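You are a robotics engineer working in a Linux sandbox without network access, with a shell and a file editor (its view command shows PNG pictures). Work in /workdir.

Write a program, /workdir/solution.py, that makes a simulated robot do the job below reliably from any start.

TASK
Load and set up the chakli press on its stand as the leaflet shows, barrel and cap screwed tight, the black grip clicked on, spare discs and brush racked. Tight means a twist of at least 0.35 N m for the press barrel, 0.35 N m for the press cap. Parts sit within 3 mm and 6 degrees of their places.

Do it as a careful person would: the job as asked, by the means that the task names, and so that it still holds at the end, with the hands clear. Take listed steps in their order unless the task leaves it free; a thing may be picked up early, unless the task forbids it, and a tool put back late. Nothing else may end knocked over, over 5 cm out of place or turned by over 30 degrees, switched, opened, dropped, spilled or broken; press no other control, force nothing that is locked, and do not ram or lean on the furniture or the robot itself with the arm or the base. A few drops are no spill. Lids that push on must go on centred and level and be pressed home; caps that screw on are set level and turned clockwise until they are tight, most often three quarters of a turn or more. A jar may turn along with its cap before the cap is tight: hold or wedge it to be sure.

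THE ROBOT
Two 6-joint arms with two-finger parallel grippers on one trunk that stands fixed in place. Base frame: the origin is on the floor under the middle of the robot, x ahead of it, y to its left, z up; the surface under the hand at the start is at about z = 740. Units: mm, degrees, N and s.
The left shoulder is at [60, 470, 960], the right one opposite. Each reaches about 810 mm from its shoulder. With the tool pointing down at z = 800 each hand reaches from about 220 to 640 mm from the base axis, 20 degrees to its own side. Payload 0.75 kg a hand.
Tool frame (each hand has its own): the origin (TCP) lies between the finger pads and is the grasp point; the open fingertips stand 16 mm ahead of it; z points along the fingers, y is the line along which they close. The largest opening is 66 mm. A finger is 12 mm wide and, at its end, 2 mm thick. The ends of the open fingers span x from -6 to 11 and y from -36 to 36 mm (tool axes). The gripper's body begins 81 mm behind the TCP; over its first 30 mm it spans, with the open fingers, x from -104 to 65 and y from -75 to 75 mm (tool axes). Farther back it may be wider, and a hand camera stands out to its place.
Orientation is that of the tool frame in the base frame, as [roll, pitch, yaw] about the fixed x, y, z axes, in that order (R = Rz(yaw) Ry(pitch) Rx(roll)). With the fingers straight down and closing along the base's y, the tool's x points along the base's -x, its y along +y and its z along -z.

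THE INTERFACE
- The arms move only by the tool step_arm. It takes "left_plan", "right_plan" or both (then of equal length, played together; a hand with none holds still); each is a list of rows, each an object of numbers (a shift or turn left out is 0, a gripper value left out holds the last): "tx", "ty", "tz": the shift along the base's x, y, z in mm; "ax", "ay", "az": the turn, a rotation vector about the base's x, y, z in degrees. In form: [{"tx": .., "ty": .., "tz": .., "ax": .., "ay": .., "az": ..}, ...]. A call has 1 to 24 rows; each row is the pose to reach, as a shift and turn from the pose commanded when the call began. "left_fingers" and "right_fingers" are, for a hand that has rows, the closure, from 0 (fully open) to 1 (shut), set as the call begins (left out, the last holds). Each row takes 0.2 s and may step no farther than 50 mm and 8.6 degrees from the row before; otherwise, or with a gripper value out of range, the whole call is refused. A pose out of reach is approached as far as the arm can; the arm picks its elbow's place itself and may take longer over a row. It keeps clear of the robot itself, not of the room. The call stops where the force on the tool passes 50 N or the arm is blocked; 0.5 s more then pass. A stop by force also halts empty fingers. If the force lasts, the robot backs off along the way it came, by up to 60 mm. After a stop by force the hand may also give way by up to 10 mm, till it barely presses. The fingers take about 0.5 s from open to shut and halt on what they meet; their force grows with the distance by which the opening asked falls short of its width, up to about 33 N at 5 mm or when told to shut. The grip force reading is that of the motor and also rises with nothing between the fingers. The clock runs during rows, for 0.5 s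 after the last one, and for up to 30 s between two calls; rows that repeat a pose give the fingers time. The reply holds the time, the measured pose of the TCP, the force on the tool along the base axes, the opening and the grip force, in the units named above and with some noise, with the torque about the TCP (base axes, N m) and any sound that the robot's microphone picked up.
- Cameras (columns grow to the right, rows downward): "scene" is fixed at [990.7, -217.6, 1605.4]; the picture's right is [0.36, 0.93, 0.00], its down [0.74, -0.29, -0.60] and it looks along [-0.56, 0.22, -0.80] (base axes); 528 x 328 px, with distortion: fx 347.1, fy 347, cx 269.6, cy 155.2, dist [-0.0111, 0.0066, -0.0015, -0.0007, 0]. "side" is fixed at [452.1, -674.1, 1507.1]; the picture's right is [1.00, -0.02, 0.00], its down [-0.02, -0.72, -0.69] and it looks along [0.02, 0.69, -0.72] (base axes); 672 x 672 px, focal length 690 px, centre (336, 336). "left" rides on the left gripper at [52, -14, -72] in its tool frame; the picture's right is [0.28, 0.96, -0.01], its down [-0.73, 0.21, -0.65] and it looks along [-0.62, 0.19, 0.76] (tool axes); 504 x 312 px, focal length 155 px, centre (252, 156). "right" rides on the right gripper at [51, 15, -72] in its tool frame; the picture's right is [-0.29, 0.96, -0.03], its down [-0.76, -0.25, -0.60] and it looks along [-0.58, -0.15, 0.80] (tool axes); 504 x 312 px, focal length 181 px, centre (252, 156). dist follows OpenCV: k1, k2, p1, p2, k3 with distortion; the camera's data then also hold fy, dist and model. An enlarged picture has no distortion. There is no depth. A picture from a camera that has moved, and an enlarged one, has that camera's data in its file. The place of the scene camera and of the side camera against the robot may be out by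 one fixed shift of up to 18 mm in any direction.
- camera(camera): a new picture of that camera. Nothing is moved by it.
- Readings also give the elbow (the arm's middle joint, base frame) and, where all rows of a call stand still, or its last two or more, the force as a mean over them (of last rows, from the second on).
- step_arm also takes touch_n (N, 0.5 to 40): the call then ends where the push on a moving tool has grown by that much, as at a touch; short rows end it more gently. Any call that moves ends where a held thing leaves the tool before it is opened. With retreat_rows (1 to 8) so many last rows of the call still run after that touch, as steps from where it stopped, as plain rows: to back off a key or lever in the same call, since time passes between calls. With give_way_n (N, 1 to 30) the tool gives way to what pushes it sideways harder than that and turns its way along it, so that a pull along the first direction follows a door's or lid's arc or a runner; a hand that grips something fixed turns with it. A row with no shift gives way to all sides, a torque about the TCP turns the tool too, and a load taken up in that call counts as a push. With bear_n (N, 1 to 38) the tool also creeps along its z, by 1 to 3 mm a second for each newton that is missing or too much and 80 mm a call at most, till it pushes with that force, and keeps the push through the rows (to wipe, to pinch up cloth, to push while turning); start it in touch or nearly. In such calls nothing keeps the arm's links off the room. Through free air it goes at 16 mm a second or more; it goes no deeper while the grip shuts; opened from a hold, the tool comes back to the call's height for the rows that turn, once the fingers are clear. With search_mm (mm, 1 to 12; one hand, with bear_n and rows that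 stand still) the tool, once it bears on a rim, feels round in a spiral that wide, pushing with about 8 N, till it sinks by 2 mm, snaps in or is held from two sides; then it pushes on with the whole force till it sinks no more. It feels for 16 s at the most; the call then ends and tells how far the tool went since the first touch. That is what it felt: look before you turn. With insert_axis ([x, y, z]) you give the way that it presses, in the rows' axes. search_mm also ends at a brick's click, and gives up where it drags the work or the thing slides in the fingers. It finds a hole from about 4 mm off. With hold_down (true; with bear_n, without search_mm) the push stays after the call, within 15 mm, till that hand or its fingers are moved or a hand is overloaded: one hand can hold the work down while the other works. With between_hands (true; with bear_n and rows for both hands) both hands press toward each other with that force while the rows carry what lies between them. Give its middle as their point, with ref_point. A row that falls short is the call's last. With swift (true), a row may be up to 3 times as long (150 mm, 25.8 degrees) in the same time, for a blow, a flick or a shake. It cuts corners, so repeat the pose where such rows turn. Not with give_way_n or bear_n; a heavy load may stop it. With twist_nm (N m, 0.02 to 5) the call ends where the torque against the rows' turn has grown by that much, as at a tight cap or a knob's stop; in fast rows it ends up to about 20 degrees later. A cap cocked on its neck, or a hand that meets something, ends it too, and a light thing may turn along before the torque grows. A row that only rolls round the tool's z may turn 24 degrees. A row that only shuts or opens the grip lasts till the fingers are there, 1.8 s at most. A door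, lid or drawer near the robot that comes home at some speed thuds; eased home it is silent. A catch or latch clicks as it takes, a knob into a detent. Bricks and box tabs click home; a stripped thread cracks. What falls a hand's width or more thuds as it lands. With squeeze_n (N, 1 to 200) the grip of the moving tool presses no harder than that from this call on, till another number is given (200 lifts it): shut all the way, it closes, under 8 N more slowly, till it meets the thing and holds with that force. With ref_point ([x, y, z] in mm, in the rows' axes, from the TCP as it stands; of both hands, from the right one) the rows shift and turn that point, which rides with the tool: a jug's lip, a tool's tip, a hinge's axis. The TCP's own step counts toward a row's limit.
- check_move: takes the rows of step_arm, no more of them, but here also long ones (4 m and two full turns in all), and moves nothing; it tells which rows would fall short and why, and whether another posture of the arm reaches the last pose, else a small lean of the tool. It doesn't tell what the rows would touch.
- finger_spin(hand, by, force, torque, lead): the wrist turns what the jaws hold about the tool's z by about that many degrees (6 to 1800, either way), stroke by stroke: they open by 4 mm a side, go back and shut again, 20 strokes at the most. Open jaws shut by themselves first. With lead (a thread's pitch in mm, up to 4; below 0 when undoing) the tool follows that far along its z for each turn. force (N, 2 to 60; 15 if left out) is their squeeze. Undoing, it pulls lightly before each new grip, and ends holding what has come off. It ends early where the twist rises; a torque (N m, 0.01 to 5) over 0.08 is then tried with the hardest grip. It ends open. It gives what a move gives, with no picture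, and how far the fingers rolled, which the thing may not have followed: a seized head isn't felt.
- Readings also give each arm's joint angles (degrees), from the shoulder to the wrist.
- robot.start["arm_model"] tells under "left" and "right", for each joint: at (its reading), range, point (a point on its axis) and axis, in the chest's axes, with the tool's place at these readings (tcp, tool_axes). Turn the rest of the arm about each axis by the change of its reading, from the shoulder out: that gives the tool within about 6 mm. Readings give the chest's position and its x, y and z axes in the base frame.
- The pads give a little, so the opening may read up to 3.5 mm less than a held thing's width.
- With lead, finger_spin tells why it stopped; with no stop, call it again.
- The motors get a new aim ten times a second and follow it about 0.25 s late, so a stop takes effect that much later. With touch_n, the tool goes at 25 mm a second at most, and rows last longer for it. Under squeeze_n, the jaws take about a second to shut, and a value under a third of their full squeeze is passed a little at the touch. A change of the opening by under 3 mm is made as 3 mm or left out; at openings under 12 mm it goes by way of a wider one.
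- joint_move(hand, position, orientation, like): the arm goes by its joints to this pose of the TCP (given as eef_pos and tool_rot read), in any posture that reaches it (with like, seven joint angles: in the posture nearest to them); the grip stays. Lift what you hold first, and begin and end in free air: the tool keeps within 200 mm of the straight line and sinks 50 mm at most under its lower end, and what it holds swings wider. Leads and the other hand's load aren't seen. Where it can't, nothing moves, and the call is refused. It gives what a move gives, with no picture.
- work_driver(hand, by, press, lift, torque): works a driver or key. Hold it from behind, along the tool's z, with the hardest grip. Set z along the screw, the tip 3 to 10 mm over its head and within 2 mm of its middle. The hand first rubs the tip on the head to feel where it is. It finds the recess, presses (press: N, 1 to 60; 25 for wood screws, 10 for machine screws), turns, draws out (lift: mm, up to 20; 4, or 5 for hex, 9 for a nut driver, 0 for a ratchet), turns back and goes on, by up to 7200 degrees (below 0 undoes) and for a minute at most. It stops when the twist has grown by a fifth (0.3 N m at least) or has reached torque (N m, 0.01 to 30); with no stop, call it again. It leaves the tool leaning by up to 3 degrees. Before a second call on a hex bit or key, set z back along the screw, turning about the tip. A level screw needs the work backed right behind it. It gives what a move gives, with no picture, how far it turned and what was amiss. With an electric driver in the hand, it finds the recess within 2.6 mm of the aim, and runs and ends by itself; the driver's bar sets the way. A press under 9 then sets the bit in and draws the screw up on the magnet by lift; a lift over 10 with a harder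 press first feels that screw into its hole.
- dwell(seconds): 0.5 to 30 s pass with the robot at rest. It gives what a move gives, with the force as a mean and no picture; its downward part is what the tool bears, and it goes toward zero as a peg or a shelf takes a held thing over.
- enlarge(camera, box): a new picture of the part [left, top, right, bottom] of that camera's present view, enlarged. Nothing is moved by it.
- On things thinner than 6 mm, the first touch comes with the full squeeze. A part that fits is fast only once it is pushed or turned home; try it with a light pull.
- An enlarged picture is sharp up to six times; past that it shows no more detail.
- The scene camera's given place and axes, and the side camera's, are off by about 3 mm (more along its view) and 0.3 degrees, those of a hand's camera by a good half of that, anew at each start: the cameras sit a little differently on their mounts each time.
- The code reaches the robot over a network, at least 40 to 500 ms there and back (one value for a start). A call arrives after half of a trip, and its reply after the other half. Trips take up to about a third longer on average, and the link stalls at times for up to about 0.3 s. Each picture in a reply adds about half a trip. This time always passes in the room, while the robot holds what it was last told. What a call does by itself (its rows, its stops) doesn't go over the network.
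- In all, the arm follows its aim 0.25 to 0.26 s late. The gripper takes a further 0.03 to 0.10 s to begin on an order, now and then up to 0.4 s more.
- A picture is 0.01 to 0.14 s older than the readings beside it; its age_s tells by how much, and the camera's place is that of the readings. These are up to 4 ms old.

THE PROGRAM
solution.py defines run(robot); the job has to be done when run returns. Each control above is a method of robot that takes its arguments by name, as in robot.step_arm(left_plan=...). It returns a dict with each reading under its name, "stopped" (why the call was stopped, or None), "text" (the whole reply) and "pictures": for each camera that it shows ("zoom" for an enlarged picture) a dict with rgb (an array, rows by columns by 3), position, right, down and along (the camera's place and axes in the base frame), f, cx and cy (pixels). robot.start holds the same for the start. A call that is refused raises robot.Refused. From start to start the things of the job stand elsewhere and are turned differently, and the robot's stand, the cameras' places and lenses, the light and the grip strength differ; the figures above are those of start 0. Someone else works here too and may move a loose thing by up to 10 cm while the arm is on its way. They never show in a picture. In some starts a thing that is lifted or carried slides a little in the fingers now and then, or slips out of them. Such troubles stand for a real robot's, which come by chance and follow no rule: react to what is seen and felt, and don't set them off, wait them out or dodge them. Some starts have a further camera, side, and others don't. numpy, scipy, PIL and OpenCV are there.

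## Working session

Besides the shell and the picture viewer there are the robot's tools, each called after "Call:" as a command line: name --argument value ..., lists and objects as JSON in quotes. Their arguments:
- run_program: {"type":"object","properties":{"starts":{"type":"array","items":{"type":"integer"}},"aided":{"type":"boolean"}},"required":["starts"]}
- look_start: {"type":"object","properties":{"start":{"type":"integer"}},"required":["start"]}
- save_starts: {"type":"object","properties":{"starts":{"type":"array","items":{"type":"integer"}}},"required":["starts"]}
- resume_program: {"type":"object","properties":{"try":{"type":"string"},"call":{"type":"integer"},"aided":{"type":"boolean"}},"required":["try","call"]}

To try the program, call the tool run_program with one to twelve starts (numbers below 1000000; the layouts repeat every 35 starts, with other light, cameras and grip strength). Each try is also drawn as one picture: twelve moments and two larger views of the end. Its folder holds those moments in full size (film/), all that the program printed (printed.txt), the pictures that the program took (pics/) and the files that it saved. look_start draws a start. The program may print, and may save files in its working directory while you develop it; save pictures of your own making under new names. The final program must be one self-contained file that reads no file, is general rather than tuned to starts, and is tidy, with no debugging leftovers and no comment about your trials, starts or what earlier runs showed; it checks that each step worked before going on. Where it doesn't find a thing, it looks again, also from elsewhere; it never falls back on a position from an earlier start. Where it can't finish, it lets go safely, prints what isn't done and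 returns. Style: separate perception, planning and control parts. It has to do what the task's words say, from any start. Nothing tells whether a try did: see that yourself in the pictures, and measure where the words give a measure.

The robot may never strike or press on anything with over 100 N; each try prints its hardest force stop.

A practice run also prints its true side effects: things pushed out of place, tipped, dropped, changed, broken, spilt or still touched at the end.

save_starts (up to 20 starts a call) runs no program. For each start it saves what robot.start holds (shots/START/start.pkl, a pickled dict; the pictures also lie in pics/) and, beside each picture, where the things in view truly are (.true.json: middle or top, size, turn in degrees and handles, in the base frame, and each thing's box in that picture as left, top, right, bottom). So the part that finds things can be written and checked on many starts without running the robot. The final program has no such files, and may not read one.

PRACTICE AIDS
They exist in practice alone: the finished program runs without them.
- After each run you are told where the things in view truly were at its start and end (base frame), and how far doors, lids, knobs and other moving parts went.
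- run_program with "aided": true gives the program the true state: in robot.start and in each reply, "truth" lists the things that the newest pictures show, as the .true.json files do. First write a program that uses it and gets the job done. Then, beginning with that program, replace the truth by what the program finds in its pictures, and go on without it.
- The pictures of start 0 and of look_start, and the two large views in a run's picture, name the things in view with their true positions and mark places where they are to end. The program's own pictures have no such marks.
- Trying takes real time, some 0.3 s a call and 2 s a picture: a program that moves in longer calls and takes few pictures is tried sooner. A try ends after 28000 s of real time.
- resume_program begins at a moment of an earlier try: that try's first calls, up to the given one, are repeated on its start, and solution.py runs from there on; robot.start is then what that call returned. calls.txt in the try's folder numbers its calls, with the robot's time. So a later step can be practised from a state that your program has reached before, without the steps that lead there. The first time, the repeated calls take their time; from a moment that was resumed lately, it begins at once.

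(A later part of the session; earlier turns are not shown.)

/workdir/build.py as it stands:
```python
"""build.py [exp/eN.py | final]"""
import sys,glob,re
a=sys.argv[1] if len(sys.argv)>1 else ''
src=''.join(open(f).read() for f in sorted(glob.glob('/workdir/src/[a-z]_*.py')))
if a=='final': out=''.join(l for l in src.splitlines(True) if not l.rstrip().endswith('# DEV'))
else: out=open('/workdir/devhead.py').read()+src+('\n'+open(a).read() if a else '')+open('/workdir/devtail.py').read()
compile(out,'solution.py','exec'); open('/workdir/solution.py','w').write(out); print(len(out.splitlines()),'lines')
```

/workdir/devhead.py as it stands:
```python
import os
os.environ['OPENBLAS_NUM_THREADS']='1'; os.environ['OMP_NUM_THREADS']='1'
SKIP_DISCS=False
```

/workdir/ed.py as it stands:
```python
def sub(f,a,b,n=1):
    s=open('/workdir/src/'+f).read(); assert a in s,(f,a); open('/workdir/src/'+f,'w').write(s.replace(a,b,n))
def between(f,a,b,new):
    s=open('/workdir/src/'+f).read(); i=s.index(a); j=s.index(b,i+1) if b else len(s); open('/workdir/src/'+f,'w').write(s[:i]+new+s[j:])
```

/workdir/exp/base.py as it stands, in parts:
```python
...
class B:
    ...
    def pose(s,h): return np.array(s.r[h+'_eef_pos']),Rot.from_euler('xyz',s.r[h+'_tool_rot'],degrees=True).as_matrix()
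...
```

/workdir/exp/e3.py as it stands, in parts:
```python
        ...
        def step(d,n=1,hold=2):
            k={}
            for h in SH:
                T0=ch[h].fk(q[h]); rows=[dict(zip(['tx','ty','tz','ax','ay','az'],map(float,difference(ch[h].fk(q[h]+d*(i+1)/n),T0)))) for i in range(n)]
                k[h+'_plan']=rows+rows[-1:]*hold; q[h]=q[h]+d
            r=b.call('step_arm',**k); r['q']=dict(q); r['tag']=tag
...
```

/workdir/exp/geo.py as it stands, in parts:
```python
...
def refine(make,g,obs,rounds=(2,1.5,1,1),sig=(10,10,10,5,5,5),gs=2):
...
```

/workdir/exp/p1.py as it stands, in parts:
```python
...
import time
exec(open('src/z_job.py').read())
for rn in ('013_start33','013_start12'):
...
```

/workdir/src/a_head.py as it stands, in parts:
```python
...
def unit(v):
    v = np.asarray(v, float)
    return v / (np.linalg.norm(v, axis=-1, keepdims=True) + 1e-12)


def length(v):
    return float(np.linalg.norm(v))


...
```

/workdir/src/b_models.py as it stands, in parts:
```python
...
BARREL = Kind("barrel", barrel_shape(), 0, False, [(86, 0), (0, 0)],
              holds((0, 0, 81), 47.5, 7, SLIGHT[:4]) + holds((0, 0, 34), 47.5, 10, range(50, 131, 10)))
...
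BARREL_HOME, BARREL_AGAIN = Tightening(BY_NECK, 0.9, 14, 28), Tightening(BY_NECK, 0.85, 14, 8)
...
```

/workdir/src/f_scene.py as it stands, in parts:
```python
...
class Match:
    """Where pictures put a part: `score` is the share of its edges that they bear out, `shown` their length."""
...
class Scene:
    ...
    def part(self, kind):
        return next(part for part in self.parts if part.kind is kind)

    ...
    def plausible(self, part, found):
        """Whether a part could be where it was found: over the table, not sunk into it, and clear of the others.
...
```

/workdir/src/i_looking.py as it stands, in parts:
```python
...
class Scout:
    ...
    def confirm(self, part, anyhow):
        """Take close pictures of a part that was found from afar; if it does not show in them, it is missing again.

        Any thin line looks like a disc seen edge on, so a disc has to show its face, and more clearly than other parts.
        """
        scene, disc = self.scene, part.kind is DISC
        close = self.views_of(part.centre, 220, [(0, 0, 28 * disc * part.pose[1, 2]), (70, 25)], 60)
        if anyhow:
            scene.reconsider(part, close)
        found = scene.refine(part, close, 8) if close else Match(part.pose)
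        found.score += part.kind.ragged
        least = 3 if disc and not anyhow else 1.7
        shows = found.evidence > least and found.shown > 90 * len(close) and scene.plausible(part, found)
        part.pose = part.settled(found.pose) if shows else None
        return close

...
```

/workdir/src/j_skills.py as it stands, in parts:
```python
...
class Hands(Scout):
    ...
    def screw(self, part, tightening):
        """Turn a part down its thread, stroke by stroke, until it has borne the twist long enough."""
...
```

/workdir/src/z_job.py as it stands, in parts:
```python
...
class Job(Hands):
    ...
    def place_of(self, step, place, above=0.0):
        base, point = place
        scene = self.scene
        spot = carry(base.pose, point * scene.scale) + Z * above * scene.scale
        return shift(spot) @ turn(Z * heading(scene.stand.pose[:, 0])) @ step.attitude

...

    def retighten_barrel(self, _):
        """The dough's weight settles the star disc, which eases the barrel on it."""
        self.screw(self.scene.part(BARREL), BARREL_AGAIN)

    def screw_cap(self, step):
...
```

View /workdir/v/a.jpg

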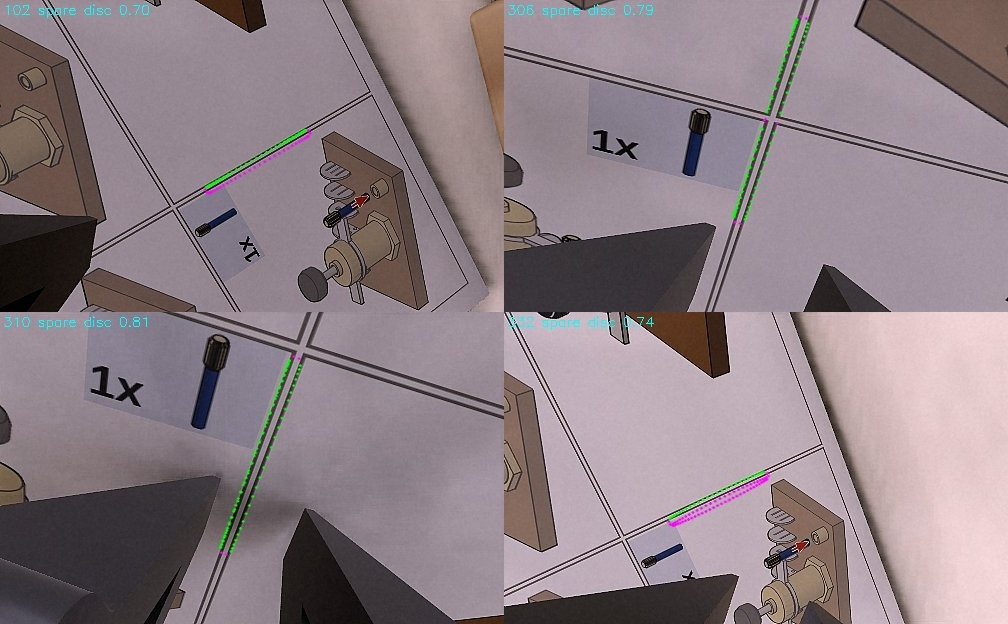

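```bash
cd /workdir && cat > e.py <<'E'
from ed import *
sub('i_looking.py','''        Any thin line looks like a disc seen edge on, so a disc has to show its face, and more clearly than other parts.
''','''        Any thin line looks like a disc seen edge on, so only those pictures of a disc count that show its face.
''')
sub('i_looking.py','''[(0, 0, 28 * disc * part.pose[1, 2]), (70, 25)], 60)''','''[(0, 0, 28), (0, 0, -28), (70, 25)] if disc else [(0, 0), (70, 25)], 60)''')
sub('i_looking.py','''        found = scene.refine(part, close, 8) if close else Match(part.pose)
        found.score += part.kind.ragged
        least = 3 if disc and not anyhow else 1.7
        shows = found.evidence > least and found.shown > 90 * len(close) and scene.plausible(part, found)
''','''        views = [view for view in close if not disc or abs(unit(view.pose[:3, 3] - part.centre) @ part.pose[:3, 2]) > 0.25]
        found = scene.refine(part, views, 8) if views else Match(part.pose)
        found.score += part.kind.ragged
        shows = found.evidence > 1.7 and found.shown > 90 * len(views) and scene.plausible(part, found)
''')
E
python e.py; cat exp/st.py; cat exp/nd.py; cat devtail.py 2>/dev/null || cat src/devtail.py; cat exp/do.py; for r in 225 228 237 241; do echo == $r; grep -B6 -A3 MISHAP runs/058_start$r/log.txt | cut -c1-150; done; grep "SITS dough" runs/058_*/log.txt | uniq | cut -c1-150
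```

```text
def _work(self):
    self.persist(self.get_bearings)
    self.steps = leaflet_steps(self.scene)
    self.persist(self.arrange_stand)
Job.work=_work
SKIP_DISCS=True

# ---- development wrapper
import pickle as _pk, time as _tm, traceback as _tb
np.set_printoptions(precision=2,suppress=True,linewidth=200)
class _Rec:
    def __init__(s,robot):
        s._r=robot; s.start=robot.start; s.Refused=robot.Refused; s.f=open('log.pkl','wb'); s.n=0; s.clock=0; s.truth={}; s.last=robot.start
        s.t=open('log.txt','w'); s.put('start',{},robot.start)
    def put(s,n,k,r):
        r=dict(r)
        if r.get('pictures'): r['pictures']={c:{**p,'rgb':cv2.imencode('.png',np.ascontiguousarray(p['rgb']),[16,1])[1].tobytes()} for c,p in r['pictures'].items()}
        _pk.dump((n,k,r),s.f); s.f.flush()
    def __getattr__(s,n):
        def f(**k):
            s.n+=1
            try: r=getattr(s._r,n)(**k)
            except s.Refused as e:
                s.put(n,k,{'refused':str(e)}); say('REFUSED',n,str(e)[:200]); raise
            s.put(n,k,r); s.clock=r.get('clock',s.clock); s.last=r
            if r.get('stopped'): say('STOPPED',n,r['stopped'])
            for l in r.get('text','').split('\n'):
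                if any(w in l.lower() for w in ('sound','heard','thud','click','crack')): say('SOUND',l[:200])
            return r
        return f
def note(kind,*a): _pk.dump(('note',kind,a),REC.f)
def say(*a): print(f'[{REC.n} {REC.clock:.0f}s cpu{_tm.process_time():.0f}]',*[round(float(x),2) if isinstance(x,(float,np.floating)) else x for x in a],file=REC.t,flush=True)
def show(tag,contours,text=''):
    v=contours[0].view; im=v.rgb.copy()
    for c in contours:
        for u,s in zip(c.pixels,c.support()): cv2.circle(im,tuple((u*16).astype(int)),12,(0,255,0) if s>.4 else (255,0,255),-1,cv2.LINE_AA,4)
    cv2.putText(im,f'{REC.n} {tag} {text}',(3,14),0,.45,(0,255,255),1); os.makedirs('ov',exist_ok=True)
    cv2.imwrite(f'ov/{REC.n:04d}_{tag.replace(" ","_")}.jpg',im[...,::-1],[1,85])
_run=run
def run(robot):
    global REC
    cv2.setNumThreads(1)
    REC=_Rec(robot)
    try: _run(REC)
    except Exception:
        say(_tb.format_exc()); print('CRASH',_tb.format_exc()[-300:])
    import resource
    say('END mem',resource.getrusage(0).ru_maxrss//1024)
import sys; sys.path.insert(0,'/workdir')
from dev import *
for d in sys.argv[1:]:
    if not os.path.exists(d+'/log.pkl'): continue
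    S=set()
    for n,k,r in readlog(d,False):
        if n=='note': continue
        T={t['name']:t for t in r.get('truth') or []}
        if 'dough roll' in T and 'press barrel' in T:
            a,b=np.array(T['dough roll']['centre']),np.array(T['press barrel']['centre'])
            if length((a-b)[:2])<6 and -20<(a-b)[2]<-12 and T['press barrel']['tilt']<2: S.add((*a[:2],*b[:2]))
    if S:
        S=np.array(list(S)); print(f"{d[5:].replace('start','')}:{length((S[:,:2]-S[:,2:]).mean(0)):.1f}/{len(S)}",end=' ',flush=True)
== 225
[853 1598s cpu50]    press 43 35.4 [-1.13 -0.38 -7.65]
[854 1599s cpu50]    press 46 38.6 [-1.22 -0.43 -7.65]
[857 1604s cpu50]   lifted [ 0.68 -0.58  5.44 -0.34 -0.17  0.05]
[864 1623s cpu50]   see stand 0.78 [103] [-0.48 -0.39  0.3  -0.03]
[867 1628s cpu50]   see black grip 0.87 492 [ 0.71  0.2  -0.06] [-0.18 -0.21 -0.02]
[867 1628s cpu50] SITS black grip [  0.47 -30.04 134.42] [ 0.26 -0.17  0.68] 0.43
[867 1628s cpu50] MISHAP the black grip did not click on
[867 1628s cpu50] brace 8.79 left [43. 54. 69. 97. 51. 60.] [-0.1  -0.96 -0.26] [ -46.   37.   58.    0.   85. -142.]
[874 1646s cpu50]    pinch [ 0.97 -0.94 -0.54]
[875 1648s cpu50]    pinched 9.2 [ 0.25 -0.47  0.8 ]
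== 228
[397 669s cpu32]   see barrel 0.67 750 [ 0.51  0.08 -1.08] [ 0.18  0.15 -0.04]
[399 672s cpu33]   see barrel 0.7 747 [ 0.28 -0.02  0.31] [-0.01  0.3  -0.05]
[399 672s cpu33]   see barrel 0.69 1497 [-0.54 -0.02  0.32] [-0.03  0.06 -0.01]
[400 674s cpu33]    settle [ 0.31 -0.19  0.9  -0.34  0.12  0.24]
[402 678s cpu33]   closed barrel gap 48.6 of 49.3 [-1.09 -0.18 -0.49  0.33  0.06 -0.28]
[403 680s cpu33] STOPPED step_arm stopped in row 6 (left hand): the held thing left the tool; the commanded pose is now the measured one
[403 680s cpu33] MISHAP the left arm was stopped: stopped in row 6 (left hand): the held thing left the tool; the commanded pose is now the measured o
[407 686s cpu33] resync False [-0.36  0.3  -2.59  0.14  0.42 -0.07]
[416 695s cpu35] found barrel [459.69 354.8  801.01] [-0.  0.  1.] 0.75 16.7
[420 703s cpu37]   see barrel 0.67 1427 [ 0.12  0.1  -0.04] [ 0.   -0.03 -0.05]
== 237
[522 872s cpu37]    push 5.87 6.4 [-1.37 -0.13 11.48  0.3   0.34  0.2 ]
[523 873s cpu37]    push 4.87 6.8 [-1.17 -1.23  2.59  0.13  0.27 -0.08]
[524 874s cpu37]    push 3.87 1.1 [-0.96 -0.83  0.78 -0.08  0.15 -0.2 ]
[533 893s cpu37]   see stand 0.76 [120] [-0.13  0.17 -1.42 -0.03]
[536 898s cpu38]   see plunger 0.72 592 [ 4.01 -6.7   0.69] [13.17  4.17 -1.17]
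[536 898s cpu38] SITS plunger [  0.58 -32.07  62.28] [ 2.59 -7.42  1.74] 13.78
[536 898s cpu38] MISHAP the plunger does not sit in its place
[536 898s cpu38] SITS plunger [  0.58 -32.07  62.28] [ 2.59 -7.42  1.74] 13.78
[540 908s cpu38]   see plunger 0.76 327 [ 0.53 -0.03  0.93] [-0.08 -0.03  0.05]
[542 910s cpu38]   see plunger 0.75 407 [-0.38  0.07 -0.33] [0.05 0.06 0.04]
== 241
[791 1450s cpu44]    press 34 34.2 [-0.82 -0.47 -7.48]
[792 1451s cpu44]    press 37 42.6 [-0.73 -0.48 -7.6 ]
[795 1456s cpu44]   lifted [ 1.1  -0.87  6.08 -0.12 -0.11  0.19]
[802 1475s cpu44]   see stand 0.67 [231] [ 0.31  0.05  0.12 -0.01]
[805 1480s cpu44]   see black grip 0.87 492 [ 0.37 -0.32 -0.48] [ 0.02  0.05 -0.02]
[805 1480s cpu44] SITS black grip [  0.54 -30.16 133.8 ] [0.61 0.04 0.59] 0.32
[805 1480s cpu44] MISHAP the black grip did not click on
[805 1480s cpu44] brace 8.46 left [44. 50. 76. 92. 60. 57.] [-0.3  -0.92 -0.26] [ -52.   29.   71.    0.   81. -148.]
[812 1497s cpu44]    pinch [ 0.22 -0.5  -0.91]
[813 1500s cpu44]    pinched 9.1 [-0.81 -0.8  -0.3 ]
runs/058_start225/log.txt:[558 1038s cpu37] SITS dough [ -0.47 -27.07   1.47] [0.06 3.05 0.32] 0.05
runs/058_start228/log.txt:[587 993s cpu42] SITS dough [  0.64 -29.64   1.22] [-0.47 -0.06  0.3 ] 0.54
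runs/058_start235/log.txt:[560 957s cpu37] SITS dough [  0.41 -30.73   1.63] [-0.6  -0.4   0.75] 0.26
runs/058_start237/log.txt:[473 800s cpu36] SITS dough [  0.94 -32.54   1.23] [-0.7   2.51  0.25] 0.13
runs/058_start238/log.txt:[520 1084s cpu36] SITS dough [  1.22 -30.36   1.54] [0.98 0.95 0.38] 0.35
runs/058_start239/log.txt:[545 1009s cpu37] SITS dough [  0.28 -28.43   1.4 ] [-0.46  1.49  0.45] 0.11
runs/058_start240/log.txt:[599 1119s cpu46] SITS dough [  1.2 -29.3   1.2] [-0.23 -1.15 -0.24] 0.25
runs/058_start241/log.txt:[501 916s cpu34] SITS dough [  0.2  -29.81   1.41] [0.13 0.13 0.24] 0.22
runs/058_start242/log.txt:[537 972s cpu40] SITS dough [  0.23 -30.2    1.4 ] [-0.11 -0.16  1.03] 0.28
runs/058_start243/log.txt:[537 1002s cpu37] SITS dough [ -0.43 -30.86   1.33] [-0.5  -0.8   0.28] 0.05
runs/058_start244/log.txt:[513 921s cpu35] SITS dough [ -0.37 -30.38   1.24] [-0.26 -0.37  0.6 ] 0.31
```

```bash
cd /workdir && cat > e.py <<'E'
from ed import *
sub('z_job.py','''    def retighten_barrel(self, _):
        """The dough's weight settles the star disc, which eases the barrel on it."""
        self.screw(self.scene.part(BARREL), BARREL_AGAIN)
''','''    def retighten_barrel(self, step):
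        """The dough's weight settles the star disc, which eases the barrel on it."""
        self.screw(self.scene.part(BARREL), BARREL_AGAIN)
        if (off := length((step.part.pose - self.place_of(step, step.seat))[:2, 3])) > 3:
            print(f"The dough has landed {off:.1f} mm off the barrel's middle, where the fingers cannot reach it.")
''')
E
python e.py; python build.py && python lint.py
```

```text
2841 lines
```

Call:
run_program --starts '[236,245,246,247,249,250,251,252,253,254,255,256]' --aided true

```text
start 236: the program ran to its end; ended at 1473 s after 859 calls; force stops 0; side effects: none; picture: runs/059_start236/film.png
truly, at the start (base frame, mm): press stand middle [420.0, 21.0, 757.0], turned -92.0 degrees; steel press disc middle [389.0, -266.0, 769.0], turned 83.0 degrees; steel press disc middle [419.0, -270.0, 769.0], turned 83.0 degrees; steel press disc middle [449.0, -274.0, 769.0], turned 83.0 degrees; steel press disc middle [480.0, -277.0, 769.0], turned 83.0 degrees; steel press disc middle [510.0, -281.0, 769.0], turned 83.0 degrees; steel press disc middle [541.0, -284.0, 769.0], turned 83.0 degrees; six sided press ring middle [505.0, 178.0, 756.0], turned -21.0 degrees; brass star disc middle [356.0, -164.0, 757.0], turned 87.0 degrees; dough roll middle [486.0, 237.0, 776.0], turned 87.0 degrees; press plunger middle [333.0, 166.0, 791.0], turned -86.0 degrees; steel wing grip middle [322.0, 274.0, 758.0], turned 90.0 degrees; blue disc brush middle [516.0, -179.0, 790.0], turned 100.0 degrees; press barrel middle [371.0, 411.0, 767.0], turned 5.0 degrees; press cap middle [395.0, 196.0, 761.0], turned 78.0 degrees; black palm grip middle [450.0, -183.0, 760.0], turned 151.0 degrees
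truly, at the end (base frame, mm): press stand middle [358.0, 17.0, 757.0], turned -95.0 degrees; steel press disc middle [410.0, 83.0, 769.0], turned 175.0 degrees; steel press disc middle [408.0, 55.0, 769.0], turned -5.0 degrees; steel press disc middle [407.0, 27.0, 769.0], turned 175.0 degrees; steel press disc middle [404.0, -1.0, 769.0], turned 175.0 degrees; steel press disc middle [399.0, -30.0, 769.0], turned 175.0 degrees; steel press disc middle [397.0, -58.0, 769.0], turned 175.0 degrees; six sided press ring middle [327.0, 20.0, 763.0], turned 22.0 degrees; brass star disc middle [327.0, 20.0, 761.0], turned 140.0 degrees; dough roll middle [326.0, 21.0, 791.0], turned 60.0 degrees; press plunger middle [327.0, 20.0, 866.0], turned -92.0 degrees; steel wing grip middle [327.0, 20.0, 836.0], turned 83.0 degrees; blue disc brush middle [297.0, -59.0, 804.0], turned 125.0 degrees; press barrel middle [327.0, 20.0, 807.0], turned 172.0 degrees; press cap middle [327.0, 20.0, 854.0], turned 75.0 degrees; black palm grip middle [327.0, 20.0, 910.0], turned -161.0 degrees

start 245: the program ran to its end; ended at 1502 s after 857 calls; force stops 0; side effects: none; picture: runs/059_start245/film.png
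truly, at the start (base frame, mm): press stand middle [443.0, -49.0, 763.0], turned 11.0 degrees; steel press disc middle [485.0, -364.0, 775.0], turned 92.0 degrees; steel press disc middle [515.0, -362.0, 775.0], turned 92.0 degrees; steel press disc middle [545.0, -361.0, 775.0], turned 92.0 degrees; steel press disc middle [576.0, -360.0, 775.0], turned 92.0 degrees; steel press disc middle [606.0, -359.0, 775.0], turned 92.0 degrees; steel press disc middle [636.0, -357.0, 775.0], turned 92.0 degrees; six sided press ring middle [536.0, 157.0, 760.0], turned 96.0 degrees; brass star disc middle [442.0, -271.0, 762.0], turned 55.0 degrees; dough roll middle [409.0, 297.0, 781.0], turned 97.0 degrees; press plunger middle [484.0, 222.0, 796.0], turned 31.0 degrees; steel wing grip middle [357.0, 193.0, 762.0], turned -91.0 degrees; blue disc brush middle [615.0, -284.0, 795.0], turned 88.0 degrees; press barrel middle [614.0, 383.0, 767.0], turned 33.0 degrees; press cap middle [480.0, 110.0, 765.0], turned 47.0 degrees; black palm grip middle [547.0, -250.0, 766.0], turned 60.0 degrees
truly, at the end (base frame, mm): press stand middle [417.0, -38.0, 763.0], turned 8.0 degrees; steel press disc middle [340.0, -3.0, 775.0], turned 99.0 degrees; steel press disc middle [369.0, 1.0, 775.0], turned 98.0 degrees; steel press disc middle [397.0, 5.0, 775.0], turned 99.0 degrees; steel press disc middle [425.0, 11.0, 775.0], turned 99.0 degrees; steel press disc middle [452.0, 15.0, 775.0], turned 98.0 degrees; steel press disc middle [479.0, 19.0, 775.0], turned 98.0 degrees; six sided press ring middle [421.0, -68.0, 768.0], turned 6.0 degrees; brass star disc middle [422.0, -69.0, 766.0], turned 81.0 degrees; dough roll middle [422.0, -69.0, 797.0], turned -137.0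 degrees; press plunger middle [422.0, -69.0, 870.0], turned 56.0 degrees; steel wing grip middle [421.0, -67.0, 841.0], turned -172.0 degrees; blue disc brush middle [505.0, -78.0, 809.0], turned 124.0 degrees; press barrel middle [421.0, -68.0, 812.0], turned 117.0 degrees; press cap middle [421.0, -68.0, 858.0], turned 127.0 degrees; black palm grip middle [422.0, -69.0, 914.0], turned 91.0 degrees

start 246: the program ran to its end; ended at 1380 s after 816 calls; force stops 0; side effects: none; picture: runs/059_start246/film.png
truly, at the start (base frame, mm): press stand middle [453.0, -44.0, 768.0], turned 162.0 degrees; steel press disc middle [354.0, -343.0, 780.0], turned 87.0 degrees; steel press disc middle [385.0, -345.0, 780.0], turned 87.0 degrees; steel press disc middle [416.0, -346.0, 780.0], turned 87.0 degrees; steel press disc middle [447.0, -348.0, 780.0], turned 87.0 degrees; steel press disc middle [479.0, -350.0, 780.0], turned 87.0 degrees; steel press disc middle [510.0, -352.0, 780.0], turned 87.0 degrees; six sided press ring middle [510.0, 106.0, 762.0], turned 100.0 degrees; brass star disc middle [324.0, -244.0, 768.0], turned 89.0 degrees; dough roll middle [460.0, 347.0, 787.0], turned 76.0 degrees; press plunger middle [492.0, 221.0, 803.0], turned -145.0 degrees; steel wing grip middle [355.0, 243.0, 768.0], turned -77.0 degrees; blue disc brush middle [500.0, -255.0, 801.0], turned -51.0 degrees; press barrel middle [568.0, 297.0, 785.0], turned 152.0 degrees; press cap middle [453.0, 152.0, 772.0], turned 167.0 degrees; black palm grip middle [398.0, -222.0, 771.0], turned -18.0 degrees
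truly, at the end (base frame, mm): press stand middle [377.0, -65.0, 768.0], turned 163.0 degrees; steel press disc middle [433.0, -132.0, 780.0], turned 73.0 degrees; steel press disc middle [405.0, -123.0, 780.0], turned 73.0 degrees; steel press disc middle [377.0, -116.0, 780.0], turned 73.0 degrees; steel press disc middle [350.0, -107.0, 780.0], turned 73.0 degrees; steel press disc middle [322.0, -99.0, 780.0], turned 73.0 degrees; steel press disc middle [294.0, -88.0, 780.0], turned 73.0 degrees; six sided press ring middle [386.0, -35.0, 774.0], turned 41.0 degrees; brass star disc middle [386.0, -35.0, 772.0], turned 99.0 degrees; dough roll middle [384.0, -33.0, 803.0], turned -12.0 degrees; press plunger middle [387.0, -36.0, 879.0], turned 155.0 degrees; steel wing grip middle [387.0, -35.0, 849.0], turned 165.0 degrees; blue disc brush middle [313.0, 10.0, 816.0], turned -117.0 degrees; press barrel middle [386.0, -35.0, 819.0], turned 113.0 degrees; press cap middle [386.0, -35.0, 866.0], turned 160.0 degrees; black palm grip middle [387.0, -36.0, 924.0], turned 35.0 degrees

start 247: the program ran to its end; ended at 1615 s after 919 calls; force stops 0; side effects: none; picture: runs/059_start247/film.png
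truly, at the start (base frame, mm): press stand middle [503.0, 11.0, 772.0], turned -75.0 degrees; steel press disc middle [439.0, -303.0, 783.0], turned 97.0 degrees; steel press disc middle [469.0, -300.0, 783.0], turned 97.0 degrees; steel press disc middle [498.0, -296.0, 783.0], turned 97.0 degrees; steel press disc middle [527.0, -293.0, 783.0], turned 97.0 degrees; steel press disc middle [557.0, -289.0, 783.0], turned 97.0 degrees; steel press disc middle [586.0, -286.0, 783.0], turned 97.0 degrees; six sided press ring middle [534.0, 209.0, 771.0], turned 1.0 degrees; brass star disc middle [390.0, -221.0, 771.0], turned 82.0 degrees; dough roll middle [452.0, 305.0, 791.0], turned -38.0 degrees; press plunger middle [427.0, 476.0, 761.0], turned 55.0 degrees; steel wing grip middle [335.0, 267.0, 773.0], turned -95.0 degrees; blue disc brush middle [543.0, -181.0, 803.0], turned 61.0 degrees; press barrel middle [552.0, 359.0, 788.0], turned 67.0 degrees; press cap middle [420.0, 217.0, 776.0], turned 43.0 degrees; black palm grip middle [347.0, -54.0, 763.0], turned -108.0 degrees
truly, at the end (base frame, mm): press stand middle [366.0, -33.0, 772.0], turned -82.0 degrees; steel press disc middle [400.0, 42.0, 783.0], turned -171.0 degrees; steel press disc middle [404.0, 14.0, 783.0], turned -172.0 degrees; steel press disc middle [408.0, -13.0, 783.0], turned -172.0 degrees; steel press disc middle [412.0, -40.0, 783.0], turned -172.0 degrees; steel press disc middle [415.0, -68.0, 783.0], turned -172.0 degrees; steel press disc middle [419.0, -95.0, 783.0], turned -172.0 degrees; six sided press ring middle [337.0, -37.0, 777.0], turned -24.0 degrees; brass star disc middle [336.0, -38.0, 775.0], turned 106.0 degrees; dough roll middle [336.0, -37.0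, 805.0], turned -41.0 degrees; press plunger middle [337.0, -37.0, 877.0], turned 66.0 degrees; steel wing grip middle [336.0, -38.0, 848.0], turned -81.0 degrees; blue disc brush middle [326.0, -118.0, 817.0], turned 79.0 degrees; press barrel middle [337.0, -37.0, 820.0], turned -89.0 degrees; press cap middle [337.0, -37.0, 865.0], turned -180.0 degrees; black palm grip middle [337.0, -37.0, 920.0], turned -84.0 degrees

start 249: the program ran to its end; ended at 1419 s after 735 calls; force stops 0; side effects: none; picture: runs/059_start249/film.png
truly, at the start (base frame, mm): press stand middle [505.0, -22.0, 772.0], turned 87.0 degrees; steel press disc middle [422.0, -311.0, 783.0], turned 87.0 degrees; steel press disc middle [451.0, -312.0, 783.0], turned 87.0 degrees; steel press disc middle [480.0, -313.0, 783.0], turned 87.0 degrees; steel press disc middle [508.0, -315.0, 783.0], turned 87.0 degrees; steel press disc middle [537.0, -316.0, 783.0], turned 87.0 degrees; steel press disc middle [566.0, -317.0, 783.0], turned 87.0 degrees; six sided press ring middle [521.0, 173.0, 770.0], turned 18.0 degrees; brass star disc middle [385.0, -220.0, 771.0], turned -110.0 degrees; dough roll middle [586.0, 341.0, 789.0], turned -60.0 degrees; press plunger middle [595.0, 267.0, 803.0], turned 28.0 degrees; steel wing grip middle [341.0, 281.0, 772.0], turned -77.0 degrees; blue disc brush middle [551.0, -249.0, 802.0], turned -115.0 degrees; press barrel middle [523.0, 360.0, 786.0], turned 83.0 degrees; press cap middle [442.0, 208.0, 775.0], turned -128.0 degrees; black palm grip middle [457.0, -215.0, 774.0], turned -139.0 degrees
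truly, at the end (base frame, mm): press stand middle [359.0, -41.0, 772.0], turned 87.0 degrees; steel press disc middle [310.0, -105.0, 783.0], turned 177.0 degrees; steel press disc middle [313.0, -79.0, 783.0], turned 177.0 degrees; steel press disc middle [314.0, -51.0, 783.0], turned 177.0 degrees; steel press disc middle [315.0, -25.0, 783.0], turned 177.0 degrees; steel press disc middle [317.0, 2.0, 783.0], turned 177.0 degrees; steel press disc middle [318.0, 29.0, 783.0], turned 177.0 degrees; six sided press ring middle [388.0, -42.0, 777.0], turned 85.0 degrees; brass star disc middle [388.0, -43.0, 775.0], turned -107.0 degrees; dough roll middle [388.0, -41.0, 804.0], turned -134.0 degrees; press plunger middle [394.0, -45.0, 876.0], turned 15.0 degrees; steel wing grip middle [400.0, -48.0, 853.0], turned 82.0 degrees; blue disc brush middle [550.0, -249.0, 802.0], turned -115.0 degrees; press barrel middle [388.0, -42.0, 818.0], turned 107.0 degrees; press cap middle [442.0, 208.0, 775.0], turned -128.0 degrees; black palm grip middle [456.0, -215.0, 774.0], turned -139.0 degrees
Stopped, because the wing grip cannot be reached. Not done: wing grip, cap, black grip, brush.

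start 250: the program ran to its end; ended at 1645 s after 907 calls; force stops 0; side effects: none; picture: runs/059_start250/film.png
truly, at the start (base frame, mm): press stand middle [441.0, 119.0, 769.0], turned -5.0 degrees; steel press disc middle [430.0, -222.0, 781.0], turned 98.0 degrees; steel press disc middle [460.0, -218.0, 781.0], turned 98.0 degrees; steel press disc middle [489.0, -214.0, 781.0], turned 98.0 degrees; steel press disc middle [519.0, -210.0, 781.0], turned 98.0 degrees; steel press disc middle [549.0, -206.0, 781.0], turned 98.0 degrees; steel press disc middle [579.0, -202.0, 781.0], turned 98.0 degrees; six sided press ring middle [535.0, 310.0, 767.0], turned -149.0 degrees; brass star disc middle [378.0, -132.0, 768.0], turned -75.0 degrees; dough roll middle [306.0, 470.0, 787.0], turned -58.0 degrees; press plunger middle [553.0, 421.0, 802.0], turned -126.0 degrees; steel wing grip middle [336.0, 375.0, 768.0], turned -89.0 degrees; blue disc brush middle [537.0, -125.0, 801.0], turned -136.0 degrees; press barrel middle [511.0, 481.0, 784.0], turned 169.0 degrees; press cap middle [445.0, 264.0, 772.0], turned 156.0 degrees; black palm grip middle [456.0, -93.0, 772.0], turned -76.0 degrees
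truly, at the end (base frame, mm): press stand middle [400.0, 65.0, 769.0], turned -27.0 degrees; steel press disc middle [358.0, 138.0, 781.0], turned 63.0 degrees; steel press disc middle [384.0, 126.0, 781.0], turned 63.0 degrees; steel press disc middle [409.0, 113.0, 781.0], turned 63.0 degrees; steel press disc middle [433.0, 100.0, 781.0], turned 63.0 degrees; steel press disc middle [459.0, 88.0, 781.0], turned 63.0 degrees; steel press disc middle [484.0, 76.0, 781.0], turned 64.0 degrees; six sided press ring middle [387.0, 38.0, 774.0], turned 92.0 degrees; brass star disc middle [386.0, 37.0, 772.0], turned 8.0 degrees; dough roll middle [387.0, 37.0, 803.0], turned 145.0 degrees; press plunger middle [387.0, 39.0, 876.0], turned -173.0 degrees; steel wing grip middle [386.0, 39.0, 847.0], turned 155.0 degrees; blue disc brush middle [426.0, 9.0, 779.0], turned 6.0 degrees; press barrel middle [387.0, 38.0, 818.0], turned 124.0 degrees; press cap middle [387.0, 38.0, 864.0], turned -158.0 degrees; black palm grip middle [387.0, 39.0, 920.0], turned -69.0 degrees
Stopped, because the brush cannot be reached. Not done: brush.

start 251: the program ran to its end; ended at 1398 s after 821 calls; force stops 0; side effects: none; picture: runs/059_start251/film.png
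truly, at the start (base frame, mm): press stand middle [453.0, -16.0, 770.0], turned 174.0 degrees; steel press disc middle [429.0, -342.0, 781.0], turned 91.0 degrees; steel press disc middle [459.0, -342.0, 781.0], turned 91.0 degrees; steel press disc middle [490.0, -341.0, 781.0], turned 91.0 degrees; steel press disc middle [520.0, -341.0, 781.0], turned 91.0 degrees; steel press disc middle [550.0, -341.0, 781.0], turned 91.0 degrees; steel press disc middle [580.0, -340.0, 781.0], turned 91.0 degrees; six sided press ring middle [521.0, 162.0, 767.0], turned 144.0 degrees; brass star disc middle [385.0, -252.0, 769.0], turned 84.0 degrees; dough roll middle [335.0, 321.0, 787.0], turned -151.0 degrees; press plunger middle [464.0, 294.0, 803.0], turned -46.0 degrees; steel wing grip middle [352.0, 227.0, 769.0], turned -81.0 degrees; blue disc brush middle [564.0, -247.0, 802.0], turned 120.0 degrees; press barrel middle [591.0, 293.0, 781.0], turned -39.0 degrees; press cap middle [437.0, 157.0, 772.0], turned -143.0 degrees; black palm grip middle [459.0, -225.0, 772.0], turned -83.0 degrees
truly, at the end (base frame, mm): press stand middle [392.0, -89.0, 770.0], turned 175.0 degrees; steel press disc middle [459.0, -142.0, 782.0], turned 85.0 degrees; steel press disc middle [430.0, -139.0, 782.0], turned 85.0 degrees; steel press disc middle [402.0, -137.0, 782.0], turned 85.0 degrees; steel press disc middle [374.0, -133.0, 781.0], turned 85.0 degrees; steel press disc middle [345.0, -132.0, 781.0], turned 85.0 degrees; steel press disc middle [317.0, -130.0, 782.0], turned 85.0 degrees; six sided press ring middle [395.0, -58.0, 775.0], turned 114.0 degrees; brass star disc middle [394.0, -59.0, 773.0], turned 101.0 degrees; dough roll middle [394.0,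 -58.0, 804.0], turned 25.0 degrees; press plunger middle [395.0, -59.0, 877.0], turned -141.0 degrees; steel wing grip middle [395.0, -58.0, 848.0], turned 177.0 degrees; blue disc brush middle [316.0, -29.0, 816.0], turned 66.0 degrees; press barrel middle [395.0, -58.0, 819.0], turned 88.0 degrees; press cap middle [395.0, -58.0, 865.0], turned -160.0 degrees; black palm grip middle [395.0, -59.0, 921.0], turned -90.0 degrees

start 252: the program ran to its end; ended at 1324 s after 752 calls; force stops 0; side effects: none; picture: runs/059_start252/film.png
truly, at the start (base frame, mm): press stand middle [449.0, -83.0, 769.0], turned -69.0 degrees; steel press disc middle [415.0, -423.0, 779.0], turned 98.0 degrees; steel press disc middle [443.0, -419.0, 779.0], turned 98.0 degrees; steel press disc middle [472.0, -416.0, 779.0], turned 98.0 degrees; steel press disc middle [500.0, -412.0, 779.0], turned 98.0 degrees; steel press disc middle [529.0, -408.0, 779.0], turned 98.0 degrees; steel press disc middle [557.0, -404.0, 779.0], turned 98.0 degrees; six sided press ring middle [536.0, 89.0, 767.0], turned -61.0 degrees; brass star disc middle [368.0, -339.0, 768.0], turned -84.0 degrees; dough roll middle [327.0, 289.0, 787.0], turned 171.0 degrees; press plunger middle [471.0, 289.0, 801.0], turned -85.0 degrees; steel wing grip middle [344.0, 199.0, 770.0], turned 71.0 degrees; blue disc brush middle [531.0, -296.0, 799.0], turned -143.0 degrees; press barrel middle [475.0, 232.0, 784.0], turned -6.0 degrees; press cap middle [422.0, 130.0, 772.0], turned 44.0 degrees; black palm grip middle [443.0, -314.0, 771.0], turned -97.0 degrees
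truly, at the end (base frame, mm): press stand middle [377.0, -44.0, 769.0], turned -74.0 degrees; steel press disc middle [402.0, 33.0, 779.0], turned -164.0 degrees; steel press disc middle [408.0, 7.0, 780.0], turned -164.0 degrees; steel press disc middle [415.0, -18.0, 779.0], turned -163.0 degrees; steel press disc middle [424.0, -46.0, 779.0], turned -166.0 degrees; steel press disc middle [430.0, -71.0, 780.0], turned -164.0 degrees; steel press disc middle [437.0, -97.0, 779.0], turned -164.0 degrees; six sided press ring middle [351.0, -51.0, 778.0], turned -76.0 degrees; brass star disc middle [351.0, -51.0, 776.0], turned -57.0 degrees; dough roll middle [346.0, -55.0, 804.0], turned -71.0 degrees; press plunger middle [363.0, -50.0, 875.0], turned -76.0 degrees; steel wing grip middle [344.0, 199.0, 770.0], turned 71.0 degrees; blue disc brush middle [529.0, -297.0, 799.0], turned -144.0 degrees; press barrel middle [345.0, -53.0, 819.0], turned 13.0 degrees; press cap middle [422.0, 130.0, 772.0], turned 44.0 degrees; black palm grip middle [441.0, -314.0, 771.0], turned -98.0 degrees
Stopped, because not found: plunger. Not done: plunger, wing grip, cap, black grip, brush.

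start 253: the program ran to its end; ended at 1696 s after 863 calls; force stops 0; side effects: none; picture: runs/059_start253/film.png
truly, at the start (base frame, mm): press stand middle [430.0, -9.0, 760.0], turned 97.0 degrees; steel press disc middle [486.0, -306.0, 772.0], turned 97.0 degrees; steel press disc middle [517.0, -302.0, 772.0], turned 97.0 degrees; steel press disc middle [548.0, -299.0, 772.0], turned 97.0 degrees; steel press disc middle [579.0, -295.0, 772.0], turned 97.0 degrees; steel press disc middle [610.0, -291.0, 772.0], turned 97.0 degrees; steel press disc middle [640.0, -288.0, 772.0], turned 97.0 degrees; six sided press ring middle [545.0, 168.0, 757.0], turned 145.0 degrees; brass star disc middle [437.0, -213.0, 759.0], turned 95.0 degrees; dough roll middle [358.0, 338.0, 778.0], turned -106.0 degrees; press plunger middle [427.0, 146.0, 793.0], turned -111.0 degrees; steel wing grip middle [377.0, 237.0, 758.0], turned 85.0 degrees; blue disc brush middle [588.0, -190.0, 793.0], turned 14.0 degrees; press barrel middle [511.0, 281.0, 775.0], turned -171.0 degrees; press cap middle [467.0, 197.0, 762.0], turned -59.0 degrees; black palm grip middle [493.0, -195.0, 763.0], turned -41.0 degrees
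truly, at the end (base frame, mm): press stand middle [396.0, -39.0, 760.0], turned 103.0 degrees; steel press disc middle [365.0, -121.0, 772.0], turned 13.0 degrees; steel press disc middle [360.0, -92.0, 772.0], turned -167.0 degrees; steel press disc middle [352.0, -64.0, 772.0], turned -167.0 degrees; steel press disc middle [345.0, -36.0, 772.0], turned -167.0 degrees; steel press disc middle [338.0, -8.0, 772.0], turned -167.0 degrees; steel press disc middle [331.0, 21.0, 772.0], turned -167.0 degrees; six sided press ring middle [426.0, -32.0, 765.0], turned 101.0 degrees; brass star disc middle [425.0, -31.0, 764.0], turned 138.0 degrees; dough roll middle [426.0, -32.0, 795.0], turned -53.0 degrees; press plunger middle [426.0, -32.0, 871.0], turned -169.0 degrees; steel wing grip middle [426.0, -31.0, 841.0], turned -77.0 degrees; blue disc brush middle [430.0, 55.0, 808.0], turned 17.0 degrees; press barrel middle [426.0, -32.0, 810.0], turned 62.0 degrees; press cap middle [426.0, -32.0, 858.0], turned -147.0 degrees; black palm grip middle [426.0, -32.0, 916.0], turned -45.0 degrees

start 254: the program ran to its end; ended at 1437 s after 830 calls; force stops 0; side effects: none; picture: runs/059_start254/film.png
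truly, at the start (base frame, mm): press stand middle [503.0, 5.0, 760.0], turned -88.0 degrees; steel press disc middle [436.0, -322.0, 771.0], turned 83.0 degrees; steel press disc middle [492.0, -323.0, 771.0], turned 102.0 degrees; steel press disc middle [522.0, -316.0, 771.0], turned 102.0 degrees; steel press disc middle [552.0, -310.0, 771.0], turned 102.0 degrees; steel press disc middle [582.0, -303.0, 771.0], turned 102.0 degrees; steel press disc middle [612.0, -297.0, 771.0], turned 102.0 degrees; six sided press ring middle [544.0, 168.0, 757.0], turned 167.0 degrees; brass star disc middle [403.0, -247.0, 759.0], turned -74.0 degrees; dough roll middle [433.0, 315.0, 777.0], turned -120.0 degrees; press plunger middle [599.0, 276.0, 793.0], turned 39.0 degrees; steel wing grip middle [339.0, 230.0, 758.0], turned -102.0 degrees; blue disc brush middle [584.0, -225.0, 792.0], turned -136.0 degrees; press barrel middle [602.0, 356.0, 770.0], turned -22.0 degrees; press cap middle [471.0, 178.0, 762.0], turned 63.0 degrees; black palm grip middle [487.0, -214.0, 762.0], turned -66.0 degrees
truly, at the end (base frame, mm): press stand middle [381.0, -37.0, 760.0], turned -90.0 degrees; steel press disc middle [427.0, 34.0, 772.0], turned 180.0 degrees; steel press disc middle [428.0, 5.0, 772.0], turned 180.0 degrees; steel press disc middle [429.0, -23.0, 772.0], turned 180.0 degrees; steel press disc middle [426.0, -51.0, 772.0], turned 180.0 degrees; steel press disc middle [428.0, -80.0, 772.0], turned -180.0 degrees; steel press disc middle [426.0, -109.0, 771.0], turned -180.0 degrees; six sided press ring middle [350.0, -37.0, 765.0], turned 148.0 degrees; brass star disc middle [350.0, -37.0, 763.0], turned -97.0 degrees; dough roll middle [350.0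, -37.0, 794.0], turned 148.0 degrees; press plunger middle [350.0, -38.0, 868.0], turned -4.0 degrees; steel wing grip middle [351.0, -37.0, 838.0], turned 90.0 degrees; blue disc brush middle [328.0, -118.0, 806.0], turned -136.0 degrees; press barrel middle [350.0, -37.0, 809.0], turned 120.0 degrees; press cap middle [350.0, -37.0, 856.0], turned 80.0 degrees; black palm grip middle [350.0, -38.0, 912.0], turned -64.0 degrees

start 255: the program ran to its end; ended at 1830 s after 884 calls; force stops 0; side effects: none; picture: runs/059_start255/film.png
truly, at the start (base frame, mm): press stand middle [455.0, 82.0, 765.0], turned -103.0 degrees; steel press disc middle [350.0, -258.0, 776.0], turned 94.0 degrees; steel press disc middle [378.0, -256.0, 776.0], turned 94.0 degrees; steel press disc middle [407.0, -254.0, 776.0], turned 94.0 degrees; steel press disc middle [436.0, -252.0, 776.0], turned 94.0 degrees; steel press disc middle [465.0, -250.0, 776.0], turned 94.0 degrees; steel press disc middle [494.0, -249.0, 776.0], turned 94.0 degrees; six sided press ring middle [496.0, 260.0, 764.0], turned -92.0 degrees; brass star disc middle [303.0, -171.0, 764.0], turned 78.0 degrees; dough roll middle [335.0, 225.0, 783.0], turned -31.0 degrees; press plunger middle [341.0, 541.0, 755.0], turned 135.0 degrees; steel wing grip middle [308.0, 340.0, 767.0], turned 92.0 degrees; blue disc brush middle [451.0, -151.0, 795.0], turned -165.0 degrees; press barrel middle [448.0, 403.0, 781.0], turned 15.0 degrees; press cap middle [381.0, 261.0, 769.0], turned 136.0 degrees; black palm grip middle [399.0, -163.0, 768.0], turned -1.0 degrees
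truly, at the end (base frame, mm): press stand middle [357.0, 19.0, 765.0], turned -104.0 degrees; steel press disc middle [417.0, 74.0, 776.0], turned 166.0 degrees; steel press disc middle [409.0, 47.0, 776.0], turned 166.0 degrees; steel press disc middle [403.0, 21.0, 776.0], turned 166.0 degrees; steel press disc middle [398.0, -5.0, 776.0], turned 166.0 degrees; steel press disc middle [389.0, -31.0, 776.0], turned 166.0 degrees; steel press disc middle [385.0, -57.0, 776.0], turned 166.0 degrees; six sided press ring middle [329.0, 26.0, 770.0], turned -105.0 degrees; brass star disc middle [329.0, 25.0, 768.0], turned 24.0 degrees; dough roll middle [329.0, 25.0, 797.0], turned -45.0 degrees; press plunger middle [330.0, 26.0, 868.0], turned 30.0 degrees; steel wing grip middle [329.0, 27.0, 840.0], turned -103.0 degrees; blue disc brush middle [290.0, -44.0, 809.0], turned -160.0 degrees; press barrel middle [329.0, 26.0, 812.0], turned 129.0 degrees; press cap middle [329.0, 26.0, 856.0], turned -173.0 degrees; black palm grip middle [330.0, 26.0, 909.0], turned 54.0 degrees

start 256: the program ran to its end; ended at 1462 s after 871 calls; force stops 0; side effects: none; picture: runs/059_start256/film.png
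truly, at the start (base frame, mm): press stand middle [460.0, -78.0, 772.0], turned -95.0 degrees; steel press disc middle [350.0, -385.0, 783.0], turned 88.0 degrees; steel press disc middle [379.0, -385.0, 783.0], turned 88.0 degrees; steel press disc middle [408.0, -386.0, 783.0], turned 88.0 degrees; steel press disc middle [437.0, -387.0, 783.0], turned 88.0 degrees; steel press disc middle [466.0, -388.0, 783.0], turned 88.0 degrees; steel press disc middle [496.0, -389.0, 783.0], turned 88.0 degrees; six sided press ring middle [502.0, 93.0, 770.0], turned -89.0 degrees; brass star disc middle [317.0, -290.0, 771.0], turned -80.0 degrees; dough roll middle [283.0, 75.0, 790.0], turned 146.0 degrees; press plunger middle [417.0, 198.0, 804.0], turned 27.0 degrees; steel wing grip middle [338.0, 190.0, 772.0], turned -97.0 degrees; blue disc brush middle [486.0, -320.0, 803.0], turned 172.0 degrees; press barrel middle [560.0, 283.0, 787.0], turned 8.0 degrees; press cap middle [428.0, 115.0, 775.0], turned -133.0 degrees; black palm grip middle [396.0, -284.0, 775.0], turned -105.0 degrees
truly, at the end (base frame, mm): press stand middle [334.0, -53.0, 772.0], turned -92.0 degrees; steel press disc middle [381.0, 14.0, 783.0], turned 178.0 degrees; steel press disc middle [379.0, -13.0, 783.0], turned 178.0 degrees; steel press disc middle [380.0, -40.0, 783.0], turned 178.0 degrees; steel press disc middle [379.0, -67.0, 783.0], turned 178.0 degrees; steel press disc middle [376.0, -95.0, 783.0], turned 179.0 degrees; steel press disc middle [375.0, -122.0, 783.0], turned 179.0 degrees; six sided press ring middle [304.0, -52.0, 777.0], turned -34.0 degrees; brass star disc middle [305.0, -52.0, 775.0], turned -64.0 degrees; dough roll middle [304.0, -51.0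, 805.0], turned 175.0 degrees; press plunger middle [304.0, -53.0, 876.0], turned -27.0 degrees; steel wing grip middle [305.0, -52.0, 847.0], turned 88.0 degrees; blue disc brush middle [281.0, -129.0, 816.0], turned -150.0 degrees; press barrel middle [304.0, -52.0, 819.0], turned 142.0 degrees; press cap middle [304.0, -52.0, 864.0], turned -86.0 degrees; black palm grip middle [304.0, -53.0, 918.0], turned -77.0 degrees
```

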